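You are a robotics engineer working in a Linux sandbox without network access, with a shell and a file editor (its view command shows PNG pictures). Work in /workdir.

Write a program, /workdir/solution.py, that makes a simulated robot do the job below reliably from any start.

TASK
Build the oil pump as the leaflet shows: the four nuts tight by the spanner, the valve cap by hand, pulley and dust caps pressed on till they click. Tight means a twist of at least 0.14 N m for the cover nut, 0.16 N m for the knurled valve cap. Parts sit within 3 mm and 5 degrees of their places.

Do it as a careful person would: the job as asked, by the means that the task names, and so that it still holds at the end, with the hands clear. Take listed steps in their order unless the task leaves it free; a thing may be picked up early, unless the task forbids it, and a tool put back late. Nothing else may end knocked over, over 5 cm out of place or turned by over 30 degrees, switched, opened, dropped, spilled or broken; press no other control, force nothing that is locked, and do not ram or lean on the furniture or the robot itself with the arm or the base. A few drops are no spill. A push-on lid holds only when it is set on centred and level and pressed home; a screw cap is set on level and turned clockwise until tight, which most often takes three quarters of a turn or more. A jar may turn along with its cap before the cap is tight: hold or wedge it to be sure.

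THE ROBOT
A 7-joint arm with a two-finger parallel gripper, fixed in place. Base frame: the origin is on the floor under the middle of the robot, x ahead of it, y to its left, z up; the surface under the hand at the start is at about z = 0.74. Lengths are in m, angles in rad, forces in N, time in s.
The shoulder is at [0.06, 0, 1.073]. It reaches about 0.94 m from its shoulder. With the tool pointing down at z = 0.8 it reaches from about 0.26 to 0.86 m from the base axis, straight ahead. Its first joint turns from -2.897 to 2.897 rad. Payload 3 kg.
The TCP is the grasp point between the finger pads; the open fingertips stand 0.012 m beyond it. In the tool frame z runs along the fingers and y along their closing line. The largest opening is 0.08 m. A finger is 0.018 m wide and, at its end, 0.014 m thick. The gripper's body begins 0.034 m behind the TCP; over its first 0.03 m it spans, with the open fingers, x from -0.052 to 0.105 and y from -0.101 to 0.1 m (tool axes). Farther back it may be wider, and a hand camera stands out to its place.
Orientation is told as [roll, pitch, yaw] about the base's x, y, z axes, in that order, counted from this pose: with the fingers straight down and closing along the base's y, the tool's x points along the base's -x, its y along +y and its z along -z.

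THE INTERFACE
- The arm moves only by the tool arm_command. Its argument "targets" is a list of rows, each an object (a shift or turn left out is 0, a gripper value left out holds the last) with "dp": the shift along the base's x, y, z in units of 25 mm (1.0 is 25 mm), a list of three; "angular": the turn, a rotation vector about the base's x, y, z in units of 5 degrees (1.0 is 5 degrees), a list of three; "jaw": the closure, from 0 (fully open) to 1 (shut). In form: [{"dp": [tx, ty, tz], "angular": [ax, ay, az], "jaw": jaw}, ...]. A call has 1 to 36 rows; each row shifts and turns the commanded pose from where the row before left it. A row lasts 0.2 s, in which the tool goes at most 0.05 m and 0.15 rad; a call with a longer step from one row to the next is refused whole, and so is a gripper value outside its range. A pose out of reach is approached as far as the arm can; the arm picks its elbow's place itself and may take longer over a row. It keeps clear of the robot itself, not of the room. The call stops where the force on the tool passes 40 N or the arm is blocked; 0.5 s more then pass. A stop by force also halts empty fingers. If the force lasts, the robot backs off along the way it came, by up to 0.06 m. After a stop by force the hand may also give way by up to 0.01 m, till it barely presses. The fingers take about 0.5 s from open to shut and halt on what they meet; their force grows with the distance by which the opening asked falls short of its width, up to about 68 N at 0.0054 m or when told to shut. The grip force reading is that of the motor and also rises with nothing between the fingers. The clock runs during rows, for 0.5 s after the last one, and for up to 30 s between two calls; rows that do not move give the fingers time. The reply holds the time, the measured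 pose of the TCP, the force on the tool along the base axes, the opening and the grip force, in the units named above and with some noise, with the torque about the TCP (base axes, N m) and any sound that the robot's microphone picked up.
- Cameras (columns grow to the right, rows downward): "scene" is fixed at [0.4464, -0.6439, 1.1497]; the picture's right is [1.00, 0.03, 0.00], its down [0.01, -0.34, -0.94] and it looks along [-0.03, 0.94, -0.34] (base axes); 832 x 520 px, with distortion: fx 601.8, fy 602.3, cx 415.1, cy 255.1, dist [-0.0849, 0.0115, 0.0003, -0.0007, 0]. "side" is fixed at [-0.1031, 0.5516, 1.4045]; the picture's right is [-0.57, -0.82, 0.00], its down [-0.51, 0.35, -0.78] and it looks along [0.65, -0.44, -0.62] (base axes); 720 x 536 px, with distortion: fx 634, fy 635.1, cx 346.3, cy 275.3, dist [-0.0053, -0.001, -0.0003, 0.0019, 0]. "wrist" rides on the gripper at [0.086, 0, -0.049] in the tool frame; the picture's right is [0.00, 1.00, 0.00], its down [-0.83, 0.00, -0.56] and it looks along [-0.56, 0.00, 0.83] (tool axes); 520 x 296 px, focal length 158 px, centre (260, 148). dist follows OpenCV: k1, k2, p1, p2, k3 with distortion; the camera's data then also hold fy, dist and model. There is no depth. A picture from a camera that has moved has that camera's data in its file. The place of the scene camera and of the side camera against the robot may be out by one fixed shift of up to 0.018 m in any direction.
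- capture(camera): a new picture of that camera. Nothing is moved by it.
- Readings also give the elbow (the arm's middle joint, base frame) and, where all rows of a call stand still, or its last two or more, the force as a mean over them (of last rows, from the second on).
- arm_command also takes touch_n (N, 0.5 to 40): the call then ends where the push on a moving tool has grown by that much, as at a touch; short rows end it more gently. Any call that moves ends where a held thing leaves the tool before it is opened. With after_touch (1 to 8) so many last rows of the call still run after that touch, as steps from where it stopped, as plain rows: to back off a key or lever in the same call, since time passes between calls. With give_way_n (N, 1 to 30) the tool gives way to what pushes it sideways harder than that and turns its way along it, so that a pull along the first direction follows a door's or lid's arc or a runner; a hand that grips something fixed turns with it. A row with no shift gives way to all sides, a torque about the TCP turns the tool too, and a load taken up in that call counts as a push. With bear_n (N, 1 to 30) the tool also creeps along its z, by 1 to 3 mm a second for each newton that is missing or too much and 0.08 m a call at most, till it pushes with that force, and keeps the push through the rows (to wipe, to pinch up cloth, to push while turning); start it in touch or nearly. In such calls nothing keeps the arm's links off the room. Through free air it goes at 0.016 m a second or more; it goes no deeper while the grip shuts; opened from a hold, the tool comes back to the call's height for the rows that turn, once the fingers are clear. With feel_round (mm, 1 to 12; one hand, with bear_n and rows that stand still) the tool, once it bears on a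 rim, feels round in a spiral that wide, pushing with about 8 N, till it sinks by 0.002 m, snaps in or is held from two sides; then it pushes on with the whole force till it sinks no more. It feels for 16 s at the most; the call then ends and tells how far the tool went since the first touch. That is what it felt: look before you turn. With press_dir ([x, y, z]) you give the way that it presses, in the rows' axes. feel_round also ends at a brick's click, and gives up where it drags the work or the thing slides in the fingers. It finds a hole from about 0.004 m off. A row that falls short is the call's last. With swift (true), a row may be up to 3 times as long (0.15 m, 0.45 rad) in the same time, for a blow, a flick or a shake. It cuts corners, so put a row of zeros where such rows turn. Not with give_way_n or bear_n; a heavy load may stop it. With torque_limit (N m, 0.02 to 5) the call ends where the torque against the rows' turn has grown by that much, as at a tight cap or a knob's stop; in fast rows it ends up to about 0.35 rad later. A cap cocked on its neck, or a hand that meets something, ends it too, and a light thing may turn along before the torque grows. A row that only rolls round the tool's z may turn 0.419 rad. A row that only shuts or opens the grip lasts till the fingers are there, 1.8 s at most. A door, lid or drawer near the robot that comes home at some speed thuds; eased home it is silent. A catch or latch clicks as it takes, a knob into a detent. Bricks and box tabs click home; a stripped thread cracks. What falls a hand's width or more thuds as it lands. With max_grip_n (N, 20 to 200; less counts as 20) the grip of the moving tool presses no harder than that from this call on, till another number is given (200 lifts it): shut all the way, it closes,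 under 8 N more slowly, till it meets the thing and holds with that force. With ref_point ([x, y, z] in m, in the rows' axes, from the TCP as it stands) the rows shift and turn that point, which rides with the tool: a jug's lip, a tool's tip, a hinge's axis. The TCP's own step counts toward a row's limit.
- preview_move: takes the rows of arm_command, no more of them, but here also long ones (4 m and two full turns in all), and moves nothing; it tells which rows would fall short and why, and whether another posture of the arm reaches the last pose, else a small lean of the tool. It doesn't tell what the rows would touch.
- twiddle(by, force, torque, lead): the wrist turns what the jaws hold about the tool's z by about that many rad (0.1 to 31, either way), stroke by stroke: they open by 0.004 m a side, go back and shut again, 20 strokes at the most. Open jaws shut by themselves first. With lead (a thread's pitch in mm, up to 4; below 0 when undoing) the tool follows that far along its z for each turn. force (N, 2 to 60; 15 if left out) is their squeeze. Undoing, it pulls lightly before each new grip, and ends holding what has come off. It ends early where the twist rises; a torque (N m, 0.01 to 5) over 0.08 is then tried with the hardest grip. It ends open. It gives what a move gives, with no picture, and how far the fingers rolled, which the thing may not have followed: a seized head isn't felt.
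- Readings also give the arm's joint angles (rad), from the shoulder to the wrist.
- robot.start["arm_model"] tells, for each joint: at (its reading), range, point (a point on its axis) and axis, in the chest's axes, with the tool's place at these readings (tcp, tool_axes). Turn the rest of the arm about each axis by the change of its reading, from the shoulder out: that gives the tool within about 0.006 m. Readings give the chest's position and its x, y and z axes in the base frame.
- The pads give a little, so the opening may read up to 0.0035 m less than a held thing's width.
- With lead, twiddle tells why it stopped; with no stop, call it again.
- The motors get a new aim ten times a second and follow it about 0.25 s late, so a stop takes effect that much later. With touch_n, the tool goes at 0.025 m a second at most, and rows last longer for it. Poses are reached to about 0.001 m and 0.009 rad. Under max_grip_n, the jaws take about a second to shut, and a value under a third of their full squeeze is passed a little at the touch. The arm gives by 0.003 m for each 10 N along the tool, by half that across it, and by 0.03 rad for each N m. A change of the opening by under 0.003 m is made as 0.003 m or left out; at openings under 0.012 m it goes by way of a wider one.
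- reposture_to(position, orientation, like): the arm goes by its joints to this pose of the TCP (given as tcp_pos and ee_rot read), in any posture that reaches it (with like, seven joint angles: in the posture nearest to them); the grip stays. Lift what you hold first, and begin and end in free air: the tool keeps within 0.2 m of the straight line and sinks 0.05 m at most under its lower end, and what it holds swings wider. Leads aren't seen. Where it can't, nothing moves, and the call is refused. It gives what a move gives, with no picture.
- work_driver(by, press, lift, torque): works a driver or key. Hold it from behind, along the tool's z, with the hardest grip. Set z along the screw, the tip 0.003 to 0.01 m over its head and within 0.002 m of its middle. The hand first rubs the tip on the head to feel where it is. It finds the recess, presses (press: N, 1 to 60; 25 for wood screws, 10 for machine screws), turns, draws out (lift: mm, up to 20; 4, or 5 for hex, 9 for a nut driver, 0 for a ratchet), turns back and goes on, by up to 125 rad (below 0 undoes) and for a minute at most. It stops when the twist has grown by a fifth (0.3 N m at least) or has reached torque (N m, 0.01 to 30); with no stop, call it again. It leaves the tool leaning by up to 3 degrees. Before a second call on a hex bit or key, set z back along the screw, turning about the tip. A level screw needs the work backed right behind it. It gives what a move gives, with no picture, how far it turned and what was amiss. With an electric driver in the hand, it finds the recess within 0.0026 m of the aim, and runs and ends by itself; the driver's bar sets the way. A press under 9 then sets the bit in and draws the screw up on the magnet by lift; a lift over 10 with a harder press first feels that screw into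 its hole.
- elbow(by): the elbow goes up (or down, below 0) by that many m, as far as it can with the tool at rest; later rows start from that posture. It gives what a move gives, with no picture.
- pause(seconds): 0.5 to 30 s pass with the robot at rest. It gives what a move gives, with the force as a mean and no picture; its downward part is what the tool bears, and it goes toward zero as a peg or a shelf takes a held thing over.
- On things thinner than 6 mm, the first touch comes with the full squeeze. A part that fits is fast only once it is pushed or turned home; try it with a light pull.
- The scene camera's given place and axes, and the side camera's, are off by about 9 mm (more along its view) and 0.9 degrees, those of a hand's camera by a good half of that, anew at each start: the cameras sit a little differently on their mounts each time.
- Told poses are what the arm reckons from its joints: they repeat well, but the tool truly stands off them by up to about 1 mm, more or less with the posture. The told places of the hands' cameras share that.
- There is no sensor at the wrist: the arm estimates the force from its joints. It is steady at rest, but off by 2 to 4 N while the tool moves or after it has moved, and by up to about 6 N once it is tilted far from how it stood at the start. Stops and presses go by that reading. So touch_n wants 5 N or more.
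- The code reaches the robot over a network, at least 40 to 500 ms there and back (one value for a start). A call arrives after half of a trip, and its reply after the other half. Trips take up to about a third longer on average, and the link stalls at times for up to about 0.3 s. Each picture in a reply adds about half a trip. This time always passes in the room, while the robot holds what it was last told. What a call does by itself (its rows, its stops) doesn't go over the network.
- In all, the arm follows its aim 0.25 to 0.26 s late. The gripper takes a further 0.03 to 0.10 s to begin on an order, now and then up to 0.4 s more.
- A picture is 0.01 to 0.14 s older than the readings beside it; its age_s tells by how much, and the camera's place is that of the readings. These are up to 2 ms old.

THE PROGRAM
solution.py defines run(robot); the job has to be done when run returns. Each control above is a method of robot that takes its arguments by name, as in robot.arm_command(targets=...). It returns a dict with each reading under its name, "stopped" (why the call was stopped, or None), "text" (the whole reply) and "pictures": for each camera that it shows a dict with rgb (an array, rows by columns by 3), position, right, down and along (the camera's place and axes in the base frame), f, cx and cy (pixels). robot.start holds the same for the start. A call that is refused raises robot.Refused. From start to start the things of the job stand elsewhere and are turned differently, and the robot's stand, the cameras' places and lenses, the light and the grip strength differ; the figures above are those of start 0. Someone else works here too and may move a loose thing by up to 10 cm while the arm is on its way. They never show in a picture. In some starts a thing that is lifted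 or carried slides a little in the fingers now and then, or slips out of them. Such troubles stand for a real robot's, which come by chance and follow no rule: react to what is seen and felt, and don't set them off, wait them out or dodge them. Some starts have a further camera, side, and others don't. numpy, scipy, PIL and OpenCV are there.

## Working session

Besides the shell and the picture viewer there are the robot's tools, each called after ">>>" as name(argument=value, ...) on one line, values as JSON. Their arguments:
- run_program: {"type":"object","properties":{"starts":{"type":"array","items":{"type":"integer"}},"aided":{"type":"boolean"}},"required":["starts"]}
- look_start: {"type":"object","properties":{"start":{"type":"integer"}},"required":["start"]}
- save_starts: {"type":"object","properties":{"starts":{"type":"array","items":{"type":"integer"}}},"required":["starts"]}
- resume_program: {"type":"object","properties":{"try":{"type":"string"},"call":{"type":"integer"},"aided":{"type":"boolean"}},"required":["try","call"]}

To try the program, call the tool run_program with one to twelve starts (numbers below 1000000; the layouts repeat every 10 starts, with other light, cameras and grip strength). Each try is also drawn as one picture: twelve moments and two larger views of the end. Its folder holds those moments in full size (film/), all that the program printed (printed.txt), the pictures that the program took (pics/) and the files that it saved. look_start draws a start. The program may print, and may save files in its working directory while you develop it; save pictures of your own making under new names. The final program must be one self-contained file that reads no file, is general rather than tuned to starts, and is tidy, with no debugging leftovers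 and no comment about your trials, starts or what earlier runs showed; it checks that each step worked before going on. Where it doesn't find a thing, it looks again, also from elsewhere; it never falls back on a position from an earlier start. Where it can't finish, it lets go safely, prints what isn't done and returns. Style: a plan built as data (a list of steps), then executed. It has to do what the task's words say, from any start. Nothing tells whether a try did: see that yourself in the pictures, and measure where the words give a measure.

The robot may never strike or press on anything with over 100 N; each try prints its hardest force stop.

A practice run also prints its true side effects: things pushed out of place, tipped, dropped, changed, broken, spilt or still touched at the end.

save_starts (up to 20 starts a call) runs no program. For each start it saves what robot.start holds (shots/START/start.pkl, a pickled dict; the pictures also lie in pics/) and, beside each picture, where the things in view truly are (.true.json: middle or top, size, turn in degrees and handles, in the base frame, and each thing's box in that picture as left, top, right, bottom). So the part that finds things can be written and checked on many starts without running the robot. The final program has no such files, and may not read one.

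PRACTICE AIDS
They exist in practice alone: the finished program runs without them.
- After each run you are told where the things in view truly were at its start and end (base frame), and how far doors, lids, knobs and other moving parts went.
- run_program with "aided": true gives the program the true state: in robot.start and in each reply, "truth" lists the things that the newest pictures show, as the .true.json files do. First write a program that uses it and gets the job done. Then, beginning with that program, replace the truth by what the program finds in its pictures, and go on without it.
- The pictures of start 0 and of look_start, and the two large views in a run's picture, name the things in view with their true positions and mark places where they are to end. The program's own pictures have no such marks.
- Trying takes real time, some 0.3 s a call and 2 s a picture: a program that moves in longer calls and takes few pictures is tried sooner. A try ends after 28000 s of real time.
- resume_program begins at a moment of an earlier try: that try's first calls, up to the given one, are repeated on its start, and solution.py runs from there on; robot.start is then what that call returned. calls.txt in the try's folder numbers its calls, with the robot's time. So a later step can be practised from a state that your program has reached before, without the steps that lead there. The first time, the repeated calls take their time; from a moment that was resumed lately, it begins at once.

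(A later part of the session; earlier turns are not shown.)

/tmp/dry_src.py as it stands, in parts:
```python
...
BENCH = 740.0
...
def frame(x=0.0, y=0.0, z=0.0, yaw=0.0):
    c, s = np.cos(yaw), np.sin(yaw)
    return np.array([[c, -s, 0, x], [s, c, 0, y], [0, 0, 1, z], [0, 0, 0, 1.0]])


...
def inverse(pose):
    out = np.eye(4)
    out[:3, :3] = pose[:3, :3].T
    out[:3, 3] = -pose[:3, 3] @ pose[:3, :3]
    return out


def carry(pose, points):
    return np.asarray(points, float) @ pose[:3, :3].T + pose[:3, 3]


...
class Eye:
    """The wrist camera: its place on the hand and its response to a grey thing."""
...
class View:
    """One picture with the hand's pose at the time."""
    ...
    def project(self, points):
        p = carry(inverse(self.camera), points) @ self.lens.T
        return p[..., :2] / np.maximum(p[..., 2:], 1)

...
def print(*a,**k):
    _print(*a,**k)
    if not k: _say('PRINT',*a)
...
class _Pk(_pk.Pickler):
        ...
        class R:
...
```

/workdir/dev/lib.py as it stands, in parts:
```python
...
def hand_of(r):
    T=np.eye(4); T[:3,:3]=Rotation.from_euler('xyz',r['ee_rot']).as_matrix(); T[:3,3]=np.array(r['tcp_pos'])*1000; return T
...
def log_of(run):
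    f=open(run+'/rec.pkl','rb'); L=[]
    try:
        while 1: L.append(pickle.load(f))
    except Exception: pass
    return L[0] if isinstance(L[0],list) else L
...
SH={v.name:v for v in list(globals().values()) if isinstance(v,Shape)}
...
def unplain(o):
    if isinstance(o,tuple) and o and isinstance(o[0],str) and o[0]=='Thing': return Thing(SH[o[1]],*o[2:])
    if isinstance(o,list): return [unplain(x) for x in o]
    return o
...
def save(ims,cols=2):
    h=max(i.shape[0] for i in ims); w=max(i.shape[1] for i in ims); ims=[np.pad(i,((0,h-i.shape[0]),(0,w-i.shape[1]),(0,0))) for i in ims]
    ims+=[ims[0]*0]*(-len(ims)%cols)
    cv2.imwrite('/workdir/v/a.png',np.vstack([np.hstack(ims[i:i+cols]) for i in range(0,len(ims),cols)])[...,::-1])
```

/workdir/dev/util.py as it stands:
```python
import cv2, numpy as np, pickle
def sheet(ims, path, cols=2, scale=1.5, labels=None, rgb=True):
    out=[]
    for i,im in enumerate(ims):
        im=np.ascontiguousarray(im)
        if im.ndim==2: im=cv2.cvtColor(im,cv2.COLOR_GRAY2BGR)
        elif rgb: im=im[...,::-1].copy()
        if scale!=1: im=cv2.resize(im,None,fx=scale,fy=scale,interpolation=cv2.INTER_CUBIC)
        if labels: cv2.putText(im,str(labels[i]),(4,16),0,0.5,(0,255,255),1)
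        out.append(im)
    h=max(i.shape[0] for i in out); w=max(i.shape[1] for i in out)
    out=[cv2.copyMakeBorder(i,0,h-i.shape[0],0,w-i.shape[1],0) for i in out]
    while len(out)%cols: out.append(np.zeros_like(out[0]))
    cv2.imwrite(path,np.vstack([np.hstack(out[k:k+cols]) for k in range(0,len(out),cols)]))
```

>>> run_program(starts=[600,601,602,603,604,605,606,607,608,609], aided=true)

```text
start 600: the program ran to its end; ended at 1276 s after 965 calls; force stops 0; side effects: pump piston is still touched; picture: runs/048_start600/film.png
truly, at the start (base frame, m): bronze bush middle [0.61, 0.187, 0.749], turned 179.0 degrees; dowel pin middle [0.356, -0.103, 0.765], turned -85.0 degrees; bronze bush middle [0.646, 0.154, 0.749], turned -109.0 degrees; dowel pin middle [0.361, -0.155, 0.765], turned -85.0 degrees; shaft seal middle [0.582, -0.002, 0.745], turned -87.0 degrees; gear chamber middle [0.353, 0.446, 0.764], turned -96.0 degrees; copper gasket middle [0.452, 0.436, 0.767], turned -96.0 degrees; pump cover middle [0.557, 0.426, 0.764], turned -96.0 degrees; long-shaft gear middle [0.404, 0.104, 0.779], turned -151.0 degrees; short-shaft gear middle [0.325, 0.126, 0.763], turned 132.0 degrees; valve piston middle [0.359, 0.238, 0.748], turned -173.0 degrees; valve spring middle [0.51, -0.141, 0.765], turned -85.0 degrees; cover nut middle [0.406, -0.099, 0.759], turned -85.0 degrees; cover nut middle [0.411, -0.15, 0.759], turned -85.0 degrees; cover nut middle [0.462, 0.058, 0.755], turned 43.0 degrees; cover nut middle [0.46, -0.146, 0.759], turned -85.0 degrees
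truly, at the end (base frame, m): bronze bush middle [0.558, 0.236, 0.749], turned -154.0 degrees; dowel pin middle [0.313, 0.101, 0.744], turned -40.0 degrees; bronze bush middle [0.622, 0.149, 0.749], turned -101.0 degrees; dowel pin middle [0.361, -0.155, 0.765], turned -85.0 degrees; shaft seal middle [0.582, -0.002, 0.745], turned -87.0 degrees; gear chamber middle [0.457, 0.175, 0.79], turned -73.0 degrees; copper gasket middle [0.485, 0.122, 0.823], turned -85.0 degrees; pump cover middle [0.334, 0.174, 0.75], turned -150.0 degrees; long-shaft gear middle [0.452, 0.181, 0.802], turned -150.0 degrees; short-shaft gear middle [0.485, 0.111, 0.817], turned -154.0 degrees; valve piston middle [0.106, -0.08, 0.146], turned -9.0 degrees; valve spring middle [0.485, 0.062, 0.771], turned -22.0 degrees; cover nut middle [0.405, -0.018, 0.745], turned -75.0 degrees; cover nut middle [0.411, -0.151, 0.759], turned -85.0 degrees; cover nut middle [0.487, -0.001, 0.745], turned 41.0 degrees; cover nut middle [0.461, -0.146, 0.759], turned -85.0 degrees
the valve cap has left its place
the pump is built

start 601: the program ran to its end; ended at 1477 s after 874 calls; force stops 0; side effects: none; picture: runs/048_start601/film.png
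truly, at the start (base frame, m): bronze bush middle [0.559, 0.029, 0.749], turned 125.0 degrees; dowel pin middle [0.331, -0.173, 0.765], turned -131.0 degrees; bronze bush middle [0.706, -0.175, 0.749], turned 93.0 degrees; dowel pin middle [0.296, -0.212, 0.765], turned -131.0 degrees; shaft seal middle [0.541, -0.165, 0.755], turned -139.0 degrees; gear chamber middle [0.748, 0.157, 0.764], turned -138.0 degrees; copper gasket middle [0.815, 0.082, 0.767], turned -138.0 degrees; pump cover middle [0.885, 0.004, 0.764], turned -138.0 degrees; long-shaft gear middle [0.468, -0.035, 0.779], turned 45.0 degrees; short-shaft gear middle [0.681, -0.243, 0.763], turned -40.0 degrees; valve piston middle [0.496, -0.088, 0.748], turned -50.0 degrees; valve spring middle [0.469, -0.105, 0.751], turned -87.0 degrees; cover nut middle [0.416, -0.071, 0.745], turned 152.0 degrees; cover nut middle [0.334, -0.245, 0.759], turned -131.0 degrees; cover nut middle [0.406, -0.239, 0.759], turned -131.0 degrees; cover nut middle [0.371, -0.278, 0.759], turned -131.0 degrees
truly, at the end (base frame, m): bronze bush middle [0.611, -0.145, 0.771], turned 113.0 degrees; dowel pin middle [0.651, -0.106, 0.789], turned 169.0 degrees; bronze bush middle [0.632, -0.124, 0.771], turned 19.0 degrees; dowel pin middle [0.592, -0.165, 0.789], turned -175.0 degrees; shaft seal middle [0.541, -0.165, 0.755], turned -139.0 degrees; gear chamber middle [0.699, 0.046, 0.764], turned -137.0 degrees; copper gasket middle [0.815, 0.082, 0.767], turned -138.0 degrees; pump cover middle [0.727, -0.104, 0.766], turned -112.0 degrees; long-shaft gear middle [0.559, -0.086, 0.764], turned 60.0 degrees; short-shaft gear middle [0.619, -0.156, 0.803], turned -18.0 degrees; valve piston middle [0.58, -0.215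, 0.758], turned 118.0 degrees; valve spring middle [0.469, -0.105, 0.751], turned -87.0 degrees; cover nut middle [0.546, -0.145, 0.755], turned -158.0 degrees; cover nut middle [0.293, -0.198, 0.759], turned -133.0 degrees; cover nut middle [0.543, -0.187, 0.756], turned -119.0 degrees; cover nut middle [0.58, -0.166, 0.787], turned 25.0 degrees
the nut has left its place
the nut has left its place
the pump is built

start 602: the program ran to its end; ended at 1110 s after 996 calls; force stops 0; side effects: none; picture: runs/048_start602/film.png
truly, at the start (base frame, m): bronze bush middle [0.623, 0.42, 0.763], turned -89.0 degrees; dowel pin middle [0.358, 0.016, 0.765], turned -88.0 degrees; bronze bush middle [0.415, 0.245, 0.749], turned 75.0 degrees; dowel pin middle [0.36, -0.036, 0.765], turned -88.0 degrees; shaft seal middle [0.418, 0.089, 0.745], turned 160.0 degrees; gear chamber middle [0.399, 0.505, 0.764], turned -89.0 degrees; copper gasket middle [0.499, 0.506, 0.767], turned -89.0 degrees; pump cover middle [0.604, 0.507, 0.764], turned -89.0 degrees; long-shaft gear middle [0.594, 0.231, 0.779], turned 73.0 degrees; short-shaft gear middle [0.338, 0.225, 0.763], turned 140.0 degrees; valve piston middle [0.705, 0.212, 0.748], turned 122.0 degrees; valve spring middle [0.357, 0.11, 0.751], turned -161.0 degrees; cover nut middle [0.396, 0.161, 0.745], turned 112.0 degrees; cover nut middle [0.41, -0.034, 0.759], turned -88.0 degrees; cover nut middle [0.535, 0.138, 0.755], turned -107.0 degrees; cover nut middle [0.46, -0.032, 0.759], turned -88.0 degrees
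truly, at the end (base frame, m): bronze bush middle [0.535, 0.229, 0.771], turned -75.0 degrees; dowel pin middle [0.535, 0.286, 0.789], turned -133.0 degrees; bronze bush middle [0.535, 0.259, 0.771], turned 75.0 degrees; dowel pin middle [0.535, 0.202, 0.789], turned -133.0 degrees; shaft seal middle [0.489, 0.188, 0.755], turned -147.0 degrees; gear chamber middle [0.535, 0.244, 0.79], turned -90.0 degrees; copper gasket middle [0.502, 0.281, 0.791], turned -118.0 degrees; pump cover middle [0.672, 0.274, 0.75], turned -120.0 degrees; long-shaft gear middle [0.594, 0.23, 0.779], turned 74.0 degrees; short-shaft gear middle [0.436, 0.225, 0.757], turned 87.0 degrees; valve piston middle [0.577, 0.176, 0.756], turned 111.0 degrees; valve spring middle [0.358, 0.11, 0.751], turned -159.0 degrees; cover nut middle [0.554, 0.202, 0.827], turned 119.0 degrees; cover nut middle [0.479, 0.12, 0.745], turned -109.0 degrees; cover nut middle [0.516, 0.286, 0.827], turned -105.0 degrees; cover nut middle [0.544, 0.256, 0.785], turned -117.0 degrees
the pump is built

start 603: the program ran to its end; ended at 1172 s after 933 calls; force stops 0; side effects: none; picture: runs/048_start603/film.png
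truly, at the start (base frame, m): bronze bush middle [0.724, 0.442, 0.763], turned -91.0 degrees; dowel pin middle [0.463, 0.045, 0.765], turned -92.0 degrees; bronze bush middle [0.496, 0.221, 0.749], turned 92.0 degrees; dowel pin middle [0.461, -0.007, 0.765], turned -92.0 degrees; shaft seal middle [0.687, 0.284, 0.745], turned 22.0 degrees; gear chamber middle [0.503, 0.533, 0.764], turned -91.0 degrees; copper gasket middle [0.603, 0.531, 0.767], turned -91.0 degrees; pump cover middle [0.708, 0.529, 0.764], turned -91.0 degrees; long-shaft gear middle [0.506, 0.272, 0.779], turned -73.0 degrees; short-shaft gear middle [0.395, 0.182, 0.763], turned -58.0 degrees; valve piston middle [0.441, 0.268, 0.748], turned -139.0 degrees; valve spring middle [0.773, -0.024, 0.751], turned 66.0 degrees; cover nut middle [0.444, 0.233, 0.745], turned 113.0 degrees; cover nut middle [0.511, -0.01, 0.759], turned -92.0 degrees; cover nut middle [0.563, 0.04, 0.759], turned -92.0 degrees; cover nut middle [0.561, -0.012, 0.759], turned -92.0 degrees
truly, at the end (base frame, m): bronze bush middle [0.585, 0.229, 0.771], turned -75.0 degrees; dowel pin middle [0.585, 0.286, 0.789], turned -138.0 degrees; bronze bush middle [0.585, 0.259, 0.771], turned 152.0 degrees; dowel pin middle [0.585, 0.202, 0.789], turned -136.0 degrees; shaft seal middle [0.687, 0.284, 0.745], turned 21.0 degrees; gear chamber middle [0.585, 0.243, 0.79], turned -90.0 degrees; copper gasket middle [0.603, 0.503, 0.767], turned -91.0 degrees; pump cover middle [0.745, 0.227, 0.75], turned -120.0 degrees; long-shaft gear middle [0.585, 0.259, 0.806], turned -75.0 degrees; short-shaft gear middle [0.585, 0.229, 0.79], turned -60.0 degrees; valve piston middle [0.42, 0.272, 0.748], turned 175.0 degrees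; valve spring middle [0.707, 0.068, 0.745], turned -93.0 degrees; cover nut middle [0.515, 0.218, 0.755], turned 118.0 degrees; cover nut middle [0.52, 0.026, 0.759], turned -87.0 degrees; cover nut middle [0.509, 0.11, 0.745], turned 11.0 degrees; cover nut middle [0.583, 0.138, 0.755], turned -76.0 degrees
the valve cap has left its place
the piston has left its place
the pump is built

start 604: the program ran to its end; ended at 1230 s after 815 calls; force stops 0; side effects: none; picture: runs/048_start604/film.png
truly, at the start (base frame, m): bronze bush middle [0.255, 0.436, 0.749], turned -83.0 degrees; dowel pin middle [0.332, 0.33, 0.765], turned -53.0 degrees; bronze bush middle [0.108, 0.412, 0.749], turned 50.0 degrees; dowel pin middle [0.363, 0.288, 0.765], turned -53.0 degrees; shaft seal middle [0.371, 0.545, 0.745], turned -152.0 degrees; gear chamber middle [-0.046, 0.66, 0.764], turned -49.0 degrees; copper gasket middle [0.03, 0.725, 0.767], turned -49.0 degrees; pump cover middle [0.11, 0.793, 0.764], turned -49.0 degrees; long-shaft gear middle [0.171, 0.45, 0.779], turned 105.0 degrees; short-shaft gear middle [0.079, 0.622, 0.767], turned -49.0 degrees; valve piston middle [0.292, 0.634, 0.748], turned 5.0 degrees; valve spring middle [0.403, 0.629, 0.751], turned 117.0 degrees; cover nut middle [0.176, 0.38, 0.745], turned -99.0 degrees; cover nut middle [0.403, 0.318, 0.759], turned -53.0 degrees; cover nut middle [0.412, 0.39, 0.759], turned -53.0 degrees; cover nut middle [0.443, 0.348, 0.759], turned -53.0 degrees
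truly, at the end (base frame, m): bronze bush middle [0.265, 0.561, 0.771], turned 2.0 degrees; dowel pin middle [0.247, 0.581, 0.789], turned -98.0 degrees; bronze bush middle [0.287, 0.54, 0.771], turned 20.0 degrees; dowel pin middle [0.306, 0.521, 0.789], turned -96.0 degrees; shaft seal middle [0.527, 0.551, 0.751], turned 13.0 degrees; gear chamber middle [0.276, 0.551, 0.79], turned -45.0 degrees; copper gasket middle [0.276, 0.551, 0.801], turned -45.0 degrees; pump cover middle [0.277, 0.551, 0.812], turned -45.0 degrees; long-shaft gear middle [0.266, 0.561, 0.806], turned 105.0 degrees; valve piston middle [0.292, 0.634, 0.748], turned 5.0 degrees; valve spring middle [0.348, 0.52, 0.761], turned 140.0 degrees; cover nut middle [0.208, 0.414, 0.745], turned -94.0 degrees; cover nut middle [0.403, 0.319, 0.759], turned -54.0 degrees; cover nut middle [0.365, 0.438, 0.745], turned -27.0 degrees; cover nut middle [0.363, 0.458, 0.745], turned -42.0 degrees; knurled valve cap middle [0.492, 0.42, 0.762], turned -42.0 degrees
the pump is built

start 605: the program ran to its end; ended at 1069 s after 841 calls; force stops 0; side effects: none; picture: runs/048_start605/film.png
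truly, at the start (base frame, m): bronze bush middle [0.152, 0.77, 0.763], turned -48.0 degrees; dowel pin middle [0.317, 0.336, 0.765], turned -37.0 degrees; bronze bush middle [0.162, 0.572, 0.759], turned -88.0 degrees; dowel pin middle [0.358, 0.304, 0.765], turned -37.0 degrees; shaft seal middle [0.361, 0.678, 0.745], turned 26.0 degrees; gear chamber middle [-0.072, 0.687, 0.764], turned -48.0 degrees; copper gasket middle [0.003, 0.754, 0.767], turned -48.0 degrees; pump cover middle [0.081, 0.823, 0.764], turned -48.0 degrees; long-shaft gear middle [0.307, 0.621, 0.779], turned 53.0 degrees; short-shaft gear middle [0.16, 0.449, 0.763], turned -35.0 degrees; valve piston middle [0.19, 0.399, 0.748], turned 79.0 degrees; valve spring middle [0.086, 0.5, 0.751], turned 56.0 degrees; cover nut middle [0.347, 0.375, 0.759], turned -37.0 degrees; cover nut middle [0.388, 0.344, 0.759], turned -37.0 degrees; cover nut middle [0.277, 0.512, 0.755], turned -53.0 degrees; cover nut middle [0.418, 0.384, 0.759], turned -37.0 degrees
truly, at the end (base frame, m): bronze bush middle [0.252, 0.575, 0.771], turned -50.0 degrees; dowel pin middle [0.211, 0.616, 0.789], turned -95.0 degrees; bronze bush middle [0.231, 0.597, 0.771], turned -120.0 degrees; dowel pin middle [0.271, 0.556, 0.789], turned -87.0 degrees; shaft seal middle [0.275, 0.623, 0.755], turned 35.0 degrees; gear chamber middle [0.241, 0.586, 0.79], turned -45.0 degrees; copper gasket middle [0.241, 0.586, 0.801], turned -45.0 degrees; pump cover middle [0.241, 0.586, 0.812], turned -45.0 degrees; long-shaft gear middle [0.231, 0.597, 0.806], turned 58.0 degrees; short-shaft gear middle [0.252, 0.576, 0.79], turned -43.0 degrees; valve piston middle [0.35, 0.471, 0.746], turned 93.0 degrees; valve spring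 middle [0.252, 0.522, 0.761], turned 33.0 degrees; cover nut middle [0.336, 0.392, 0.759], turned -33.0 degrees; cover nut middle [0.282, 0.507, 0.755], turned -19.0 degrees; cover nut middle [0.259, 0.455, 0.745], turned -35.0 degrees; cover nut middle [0.198, 0.7, 0.746], turned 124.0 degrees
the pump is built

start 606: the program ran to its end; ended at 1078 s after 937 calls; force stops 0; side effects: none; picture: runs/048_start606/film.png
truly, at the start (base frame, m): bronze bush middle [0.466, 0.557, 0.749], turned 88.0 degrees; dowel pin middle [0.435, 0.31, 0.765], turned -53.0 degrees; bronze bush middle [0.278, 0.429, 0.749], turned 39.0 degrees; dowel pin middle [0.466, 0.268, 0.765], turned -53.0 degrees; shaft seal middle [0.474, 0.436, 0.751], turned -117.0 degrees; gear chamber middle [0.087, 0.601, 0.764], turned -39.0 degrees; copper gasket middle [0.15, 0.679, 0.767], turned -39.0 degrees; pump cover middle [0.216, 0.76, 0.764], turned -39.0 degrees; long-shaft gear middle [0.219, 0.403, 0.779], turned -172.0 degrees; short-shaft gear middle [0.297, 0.324, 0.763], turned 134.0 degrees; valve piston middle [0.503, 0.492, 0.748], turned -94.0 degrees; valve spring middle [0.332, 0.553, 0.761], turned -137.0 degrees; cover nut middle [0.264, 0.363, 0.745], turned -119.0 degrees; cover nut middle [0.507, 0.298, 0.759], turned -53.0 degrees; cover nut middle [0.429, 0.429, 0.755], turned 150.0 degrees; cover nut middle [0.547, 0.328, 0.759], turned -53.0 degrees
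truly, at the end (base frame, m): bronze bush middle [0.401, 0.537, 0.789], turned 53.0 degrees; dowel pin middle [0.398, 0.418, 0.771], turned -73.0 degrees; bronze bush middle [0.414, 0.505, 0.789], turned 165.0 degrees; dowel pin middle [0.41, 0.442, 0.754], turned -7.0 degrees; shaft seal middle [0.559, 0.497, 0.745], turned -126.0 degrees; gear chamber middle [0.474, 0.616, 0.75], turned -75.0 degrees; copper gasket middle [0.151, 0.679, 0.767], turned -39.0 degrees; pump cover middle [0.288, 0.67, 0.777], turned -43.0 degrees; long-shaft gear middle [0.367, 0.474, 0.782], turned -117.0 degrees; short-shaft gear middle [0.296, 0.326, 0.763], turned 132.0 degrees; valve piston middle [0.504, 0.492, 0.748], turned -94.0 degrees; valve spring middle [0.423, 0.559, 0.751], turned -180.0 degrees; cover nut middle [0.264, 0.363, 0.745], turned -119.0 degrees; cover nut middle [0.507, 0.298, 0.759], turned -53.0 degrees; cover nut middle [0.429, 0.429, 0.755], turned 150.0 degrees; cover nut middle [0.547, 0.328, 0.759], turned -53.0 degrees
the pump is built

start 607: the program ran to its end; ended at 1136 s after 927 calls; force stops 0; side effects: none; picture: runs/048_start607/film.png
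truly, at the start (base frame, m): bronze bush middle [0.27, 0.743, 0.763], turned -43.0 degrees; dowel pin middle [0.397, 0.235, 0.765], turned -32.0 degrees; bronze bush middle [0.243, 0.513, 0.759], turned -160.0 degrees; dowel pin middle [0.441, 0.208, 0.765], turned -32.0 degrees; shaft seal middle [0.257, 0.335, 0.745], turned -35.0 degrees; gear chamber middle [0.163, 0.424, 0.75], turned 17.0 degrees; copper gasket middle [0.123, 0.712, 0.767], turned -43.0 degrees; pump cover middle [0.194, 0.789, 0.764], turned -43.0 degrees; long-shaft gear middle [0.132, 0.561, 0.783], turned -43.0 degrees; short-shaft gear middle [0.31, 0.378, 0.763], turned 168.0 degrees; valve piston middle [0.483, 0.588, 0.748], turned 61.0 degrees; valve spring middle [0.378, 0.594, 0.751], turned -134.0 degrees; cover nut middle [0.423, 0.278, 0.759], turned -32.0 degrees; cover nut middle [0.467, 0.25, 0.759], turned -32.0 degrees; cover nut middle [0.363, 0.416, 0.755], turned 29.0 degrees; cover nut middle [0.494, 0.292, 0.759], turned -32.0 degrees
truly, at the end (base frame, m): bronze bush middle [0.323, 0.505, 0.771], turned -31.0 degrees; dowel pin middle [0.282, 0.545, 0.789], turned -62.0 degrees; bronze bush middle [0.301, 0.526, 0.771], turned -129.0 degrees; dowel pin middle [0.341, 0.486, 0.789], turned -62.0 degrees; shaft seal middle [0.272, 0.402, 0.745], turned -29.0 degrees; gear chamber middle [0.311, 0.516, 0.79], turned -45.0 degrees; copper gasket middle [0.236, 0.594, 0.755], turned -46.0 degrees; pump cover middle [0.291, 0.618, 0.765], turned -18.0 degrees; long-shaft gear middle [0.301, 0.526, 0.806], turned -60.0 degrees; short-shaft gear middle [0.323, 0.505, 0.79], turned -168.0 degrees; valve piston middle [0.408, 0.518, 0.748], turned 170.0 degrees;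 valve spring middle [0.376, 0.563, 0.751], turned -160.0 degrees; cover nut middle [0.338, 0.416, 0.755], turned 27.0 degrees; cover nut middle [0.344, 0.448, 0.755], turned 37.0 degrees; cover nut middle [0.391, 0.409, 0.745], turned -47.0 degrees; cover nut middle [0.296, 0.559, 0.827], turned 46.0 degrees
the pulley has left its place
the pump is built

start 608: the program ran to its end; ended at 1041 s after 803 calls; force stops 0; side effects: none; picture: runs/048_start608/film.png
truly, at the start (base frame, m): bronze bush middle [-0.001, 0.44, 0.749], turned 105.0 degrees; dowel pin middle [0.304, 0.306, 0.765], turned -46.0 degrees; bronze bush middle [0.308, 0.495, 0.759], turned 64.0 degrees; dowel pin middle [0.34, 0.269, 0.765], turned -46.0 degrees; shaft seal middle [0.21, 0.357, 0.745], turned 126.0 degrees; gear chamber middle [-0.052, 0.65, 0.764], turned -43.0 degrees; copper gasket middle [0.016, 0.723, 0.767], turned -43.0 degrees; pump cover middle [0.088, 0.799, 0.764], turned -43.0 degrees; long-shaft gear middle [0.185, 0.457, 0.779], turned -79.0 degrees; short-shaft gear middle [0.275, 0.59, 0.763], turned 28.0 degrees; valve piston middle [0.13, 0.387, 0.748], turned -134.0 degrees; valve spring middle [0.313, 0.621, 0.751], turned -31.0 degrees; cover nut middle [0.154, 0.354, 0.745], turned -91.0 degrees; cover nut middle [0.377, 0.303, 0.759], turned -46.0 degrees; cover nut middle [0.248, 0.447, 0.755], turned -85.0 degrees; cover nut middle [0.413, 0.338, 0.759], turned -46.0 degrees
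truly, at the end (base frame, m): bronze bush middle [0.252, 0.505, 0.771], turned 90.0 degrees; dowel pin middle [0.211, 0.545, 0.789], turned -92.0 degrees; dowel pin middle [0.271, 0.486, 0.789], turned -89.0 degrees; shaft seal middle [0.21, 0.357, 0.745], turned 126.0 degrees; gear chamber middle [0.241, 0.516, 0.79], turned -45.0 degrees; copper gasket middle [0.241, 0.516, 0.801], turned -45.0 degrees; pump cover middle [0.241, 0.516, 0.812], turned -45.0 degrees; long-shaft gear middle [0.231, 0.526, 0.806], turned -76.0 degrees; short-shaft gear middle [0.252, 0.505, 0.79], turned -60.0 degrees; valve piston middle [0.124, 0.329, 0.748], turned -133.0 degrees; valve spring middle [0.326, 0.615, 0.751], turned -31.0 degrees; cover nut middle [0.168, 0.386, 0.746], turned 77.0 degrees; cover nut middle [0.277, 0.442, 0.755], turned -21.0 degrees; cover nut middle [0.205, 0.425, 0.745], turned -56.0 degrees; cover nut middle [0.343, 0.418, 0.745], turned -44.0 degrees; knurled valve cap middle [0.35, 0.401, 0.76], turned -72.0 degrees
the piston has left its place
the pump is built

start 609: the program ran to its end; ended at 1370 s after 1043 calls; force stops 0; side effects: none; picture: runs/048_start609/film.png
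truly, at the start (base frame, m): bronze bush middle [0.687, 0.3, 0.749], turned 175.0 degrees; dowel pin middle [0.406, 0.088, 0.765], turned -91.0 degrees; bronze bush middle [0.389, 0.233, 0.749], turned -171.0 degrees; dowel pin middle [0.405, 0.036, 0.765], turned -91.0 degrees; shaft seal middle [0.665, 0.148, 0.745], turned -20.0 degrees; gear chamber middle [0.415, 0.583, 0.764], turned -90.0 degrees; copper gasket middle [0.515, 0.583, 0.767], turned -90.0 degrees; pump cover middle [0.62, 0.583, 0.764], turned -90.0 degrees; long-shaft gear middle [0.414, 0.373, 0.779], turned 52.0 degrees; short-shaft gear middle [0.639, 0.333, 0.763], turned 90.0 degrees; valve piston middle [0.602, 0.258, 0.748], turned -141.0 degrees; valve spring middle [0.629, 0.193, 0.751], turned -175.0 degrees; cover nut middle [0.456, 0.087, 0.759], turned -91.0 degrees; cover nut middle [0.455, 0.035, 0.759], turned -91.0 degrees; cover nut middle [0.51, 0.218, 0.755], turned -34.0 degrees; cover nut middle [0.505, 0.034, 0.759], turned -91.0 degrees
truly, at the end (base frame, m): bronze bush middle [0.535, 0.309, 0.771], turned -110.0 degrees; dowel pin middle [0.54, 0.315, 0.784], turned -132.0 degrees; bronze bush middle [0.535, 0.279, 0.771], turned -156.0 degrees; dowel pin middle [0.48, 0.212, 0.754], turned -157.0 degrees; shaft seal middle [0.604, 0.224, 0.745], turned -6.0 degrees; gear chamber middle [0.511, 0.348, 0.785], turned -70.0 degrees; copper gasket middle [0.515, 0.428, 0.774], turned -90.0 degrees; pump cover middle [0.596, 0.471, 0.777], turned -93.0 degrees; long-shaft gear middle [0.419, 0.37, 0.779], turned 51.0 degrees; short-shaft gear middle [0.666, 0.398, 0.757], turned 55.0 degrees; valve piston middle [0.668, 0.31, 0.746], turned 127.0 degrees; valve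 spring middle [0.657, 0.214, 0.745], turned 119.0 degrees; cover nut middle [0.493, 0.233, 0.755], turned -64.0 degrees; cover nut middle [0.459, 0.047, 0.759], turned -89.0 degrees; cover nut middle [0.514, 0.232, 0.755], turned -27.0 degrees; cover nut middle [0.543, 0.265, 0.785], turned -56.0 degrees
the pulley has left its place
the piston has left its place
the pump is built
```

```bash
cd /workdir; cat > dev/cases.py <<'E'
from lib import *
SH['blob']=SH['big blob']=None
def unp(L): return [unplain(o) for o in L if SH[o[1]] is not None]
def load(s):
    run=f'runs/048_start{s}'; p=f'/workdir/dev/cache_{s}.pkl'
    C=pickle.load(open(run+'/cases.pkl','rb'))
    if not os.path.exists(p):
        L=log_of(run); P={}
        for i,(name,k,r) in enumerate(L):
            if 'tcp_pos' in r: last=r
            if name=='capture': P[i]=(r['png'],r['lens'],hand_of(last),last['gripper_width']*1000)
        pickle.dump(P,open(p,'wb'))
    P=pickle.load(open(p,'rb')); eye=Eye(C['mount'],C['white'])
    C['view']=lambda n:View(eye,dict(P[n][1],rgb=cv2.imdecode(P[n][0],1)),P[n][2],P[n][3])
    return C
if __name__=='__main__':
    import collections; R=collections.defaultdict(list)
    for s in range(600,610):
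        C=load(s); I=inverse(unp(C['first'])[0].pose)
        for j,c in enumerate(C['cases']):
            p=carry(I,c['guess']).round().astype(int); u=c['truth']
            R[c['shape']].append(f"{s%10}.{j}:{p[0]},{p[1]},{p[2]}/{u['tilt'] if u else '?' if c['close'] else 'X'}")
    for k,v in R.items(): print(k,len(v),' '.join(v))
E
python3 dev/cases.py; grep -h skipped runs/048_start60*/dbg.txt | cut -d' ' -f3- | sort | uniq -c
```

```text
bush 4 0.0:-92,73,9/90 0.1:-5,137,9/0 6.0:-2,29,49/180 6.1:30,15,49/90
dowel 6 0.2:43,-172,4/90 0.3:299,-124,25/0 6.2:80,-58,31/0 6.3:72,-32,14/90 9.0:-32,-4,61/0 9.1:83,-54,14/90
chamber 3 0.4:-34,-29,50/2 1.0:-183,-73,24/0 9.2:-53,-22,45/23
long gear 5 0.5:-33,-37,68/84 1.1:10,-79,24/74 2.0:14,59,39/0 6.4:19,-40,42/95 9.3:-76,-115,39/0
short gear 6 0.6:16,-1,84/1 1.2:17,13,63/0 2.1:19,-99,17/90 6.5:73,-195,23/0 7.0:16,1,50/0 9.4:-103,133,17/90
gasket 7 0.7:20,0,83/3 1.3:-290,-17,27/0 2.2:-37,-34,51/39 3.0:-259,18,27/13 6.6:-279,-48,27/0 7.1:-109,3,15/4 9.5:-133,-18,34/21
nut 32 0.8:145,2,5/0 1.5:60,-46,15/0 1.6:92,-19,16/90 1.7:51,-7,47/90 2.3:42,19,87/0 2.4:-42,-20,87/0 2.5:-12,8,45/0 2.6:124,-56,5/0 3.2:26,-70,15/0 3.3:134,-76,5/0 3.4:106,-2,15/0 3.5:218,-65,19/0 4.0:48,-145,5/0 4.1:142,-17,5/0 4.2:127,-4,5/0 4.3:253,-74,19/0 5.0:105,-79,5/0 5.1:204,-69,19/0 5.2:-111,51,6/90 5.3:85,-26,15/0 7.3:132,-19,5/0 7.4:89,-51,15/0 7.5:-41,20,87/0 7.6:71,-24,15/0 8.0:40,-143,6/90 8.1:37,-88,5/0 8.2:145,4,5/0 8.3:77,-26,15/0 9.7:63,-20,15/0 9.8:62,-41,15/0 9.9:30,9,45/0 9.10:247,-76,19/0
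spanner 10 0.9:60,-99,4/? 1.8:350,-34,28/? 2.7:141,-44,41/? 3.6:-38,-145,29/? 4.4:-39,-123,4/? 5.4:60,-122,4/? 6.8:94,-37,100/X 7.7:364,27,28/? 8.4:68,-96,4/? 9.11:312,-1,18/?
piston 8 0.10:224,-380,-594/90 1.9:86,27,18/180 2.8:68,42,16/90 4.5:-48,70,8/0 5.5:158,-4,6/90 6.9:103,70,8/0 7.8:67,70,8/180 9.12:-15,134,6/90
spring 9 0.11:82,0,31/0 2.9:134,-177,11/0 3.7:176,122,5/90 4.6:72,29,21/0 5.6:53,-37,21/0 6.10:-2,60,11/0 7.9:12,80,11/0 8.5:-11,131,11/0 9.13:81,123,5/90
cover 5 1.4:-97,53,26/2 3.1:17,160,10/0 6.7:-176,43,37/29 7.2:-87,59,25/14 9.6:-176,63,37/28
valve cap 9 1.10:152,11,8/? 2.10:149,9,8/? 3.8:299,120,22/? 4.7:245,60,22/? 5.7:137,22,8/? 6.11:264,80,22/? 7.10:266,70,22/? 8.6:157,-3,20/? 9.14:163,18,13/?
pulley 7 1.11:-91,12,29/? 2.12:-128,12,22/? 3.10:-98,39,16/? 4.9:-15,0,117/X 5.9:-150,-6,22/? 7.12:-169,65,22/? 8.7:-125,21,8/?
dust cap 14 1.12:38,-17,100/X 1.13:159,-52,7/? 3.11:22,-50,50/X 3.12:25,-50,45/? 4.10:21,64,7/? 4.11:22,65,6/? 5.10:53,10,81/? 5.11:111,88,7/? 6.13:65,113,7/? 7.13:80,45,17/? 7.14:250,119,21/? 8.8:23,-50,100/X 8.9:-126,-111,7/? 9.16:117,121,7/?
seal 7 2.11:56,-46,15/0 3.9:-40,102,5/0 4.8:177,177,11/90 5.8:-2,51,15/0 6.12:138,112,5/0 7.11:53,-108,5/0 9.15:71,70,5/0
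      5 skipped the arm was stopped on its way: out of reach, approached as far as the arm can
      1 skipped there is no good hold on the chamber
      2 skipped there is no good hold on the cover
      4 skipped there is no good hold on the dust cap
      3 skipped there is no good hold on the nut
      4 skipped there is no room to take the nut
      1 skipped there is no room to take the piston
      2 skipped there is no room to take the pulley
      2 skipped there is no room to take the seal
      3 skipped things have been moved
```

```bash
cd /workdir; grep -h -B3 "skipped the arm was" runs/048_start60*/dbg.txt | cut -c1-170 | head -24; cat > dev/t29.py <<'E'
from cases import *
def change(v,a,z=15):
    H=lambda w:w.lens@(inverse(w.camera)@frame(z=BENCH+z))[:3,[0,1,3]]
    W=H(a)@np.linalg.inv(H(v)); size=v.rgb.shape[1::-1]
    r,c=(cv2.warpPerspective(s,W,size,flags=cv2.INTER_LINEAR|cv2.WARP_INVERSE_MAP) for s in (a.rgb,a.clear))
    c=c*v.clear
    new,old=(np.log(cv2.GaussianBlur(i,(0,0),.6)+.02) for i in (v.rgb,r))
    new-=np.median((new-old)[c>0][::7],0)
    k=np.ones((3,3),np.uint8)
    lo,hi=(old+f(old,k))/2 if 0 else (old+cv2.erode(old,k))/2 ,(old+cv2.dilate(old,k))/2 if 0 else None
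    return new,old,c
def change2(v,a,z=15):
    H=lambda w:w.lens@(inverse(w.camera)@frame(z=BENCH+z))[:3,[0,1,3]]
    W=H(a)@np.linalg.inv(H(v)); size=v.rgb.shape[1::-1]
    r,c=(cv2.warpPerspective(s,W,size,flags=cv2.INTER_LINEAR|cv2.WARP_INVERSE_MAP) for s in (a.rgb,a.clear))
    c=c*v.clear
    new,old=(np.log(cv2.GaussianBlur(i,(0,0),.6)+.02) for i in (v.rgb,r))
    d=new-old; d-=np.median(d[c>0][::7],0)
    k=np.ones((3,3),np.uint8); slack=(cv2.dilate(old,k)-cv2.erode(old,k)).max(-1)
    light=d.mean(-1); hue=np.linalg.norm(d-light[...,None],axis=-1)
    x=np.maximum(light,0)/.25+np.maximum(-light,0)/.7+hue/.15
    return np.clip(x/(1+slack*1.2)/2,0,1)*c,light,hue
if __name__=='__main__':
    ims=[]
    for s,j in [(606,3),(609,1),(601,6),(602,8),(600,5),(604,6),(609,9),(602,2)]:
        C=load(s); c=C['cases'][j]; P=c['guess']
        prs=sorted([(C['view'](n),a) for a,n,_ in c['pairs'][:4]],key=lambda p:np.linalg.norm(p[0].project(P)-[260,100]))[:2]
        for v,a in prs:
            x,l,h=change2(v,C['view'](a)); q=tuple(float(u) for u in v.project(P))
            for im in (v.picture,np.dstack([(x*255).astype(np.uint8)]*3)): ims.append(cv2.resize(cv2.getRectSubPix(im,(64,64),q),None,fx=3,fy=3,interpolation=cv2.INTER_CUBIC))
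    save(ims,8)
E
python3 dev/t29.py
```

```text
[959 t1270] put down (162.5,-151.7,0.0|14.6) hand (162.3,-150.9,37.6|119.7)
[960 t1271]    stop:   ['out of reach, approached as far as the arm can'] z54.2 [1.4, 0.0, -0.6] w32.5
[960 t1271] dbg visit TypeError("object of type 'NoneType' has no len()")
[960 t1271] skipped the arm was stopped on its way: out of reach, approached as far as the arm can
[960 t1271] == 24 set in the shaft seal
[961 t1272]    stop:   ['out of reach, approached as far as the arm can'] z54.0 [1.5, 0.2, -0.7] w32.5
[961 t1272] skipped the arm was stopped on its way: out of reach, approached as far as the arm can
[961 t1272] == 25 press on the pulley
[962 t1273]    stop:   ['out of reach, approached as far as the arm can'] z54.0 [1.5, 0.1, -0.7] w32.5
[962 t1273] skipped the arm was stopped on its way: out of reach, approached as far as the arm can
[962 t1273] == 26 press on a dust cap
[963 t1274]    stop:   ['out of reach, approached as far as the arm can'] z54.0 [1.5, 0.1, -0.6] w32.5
[963 t1274] skipped the arm was stopped on its way: out of reach, approached as far as the arm can
[963 t1274] == 27 press on a dust cap
[964 t1275]    stop:   ['out of reach, approached as far as the arm can'] z54.0 [1.5, 0.1, -0.7] w32.5
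[964 t1275] skipped the arm was stopped on its way: out of reach, approached as far as the arm can
```

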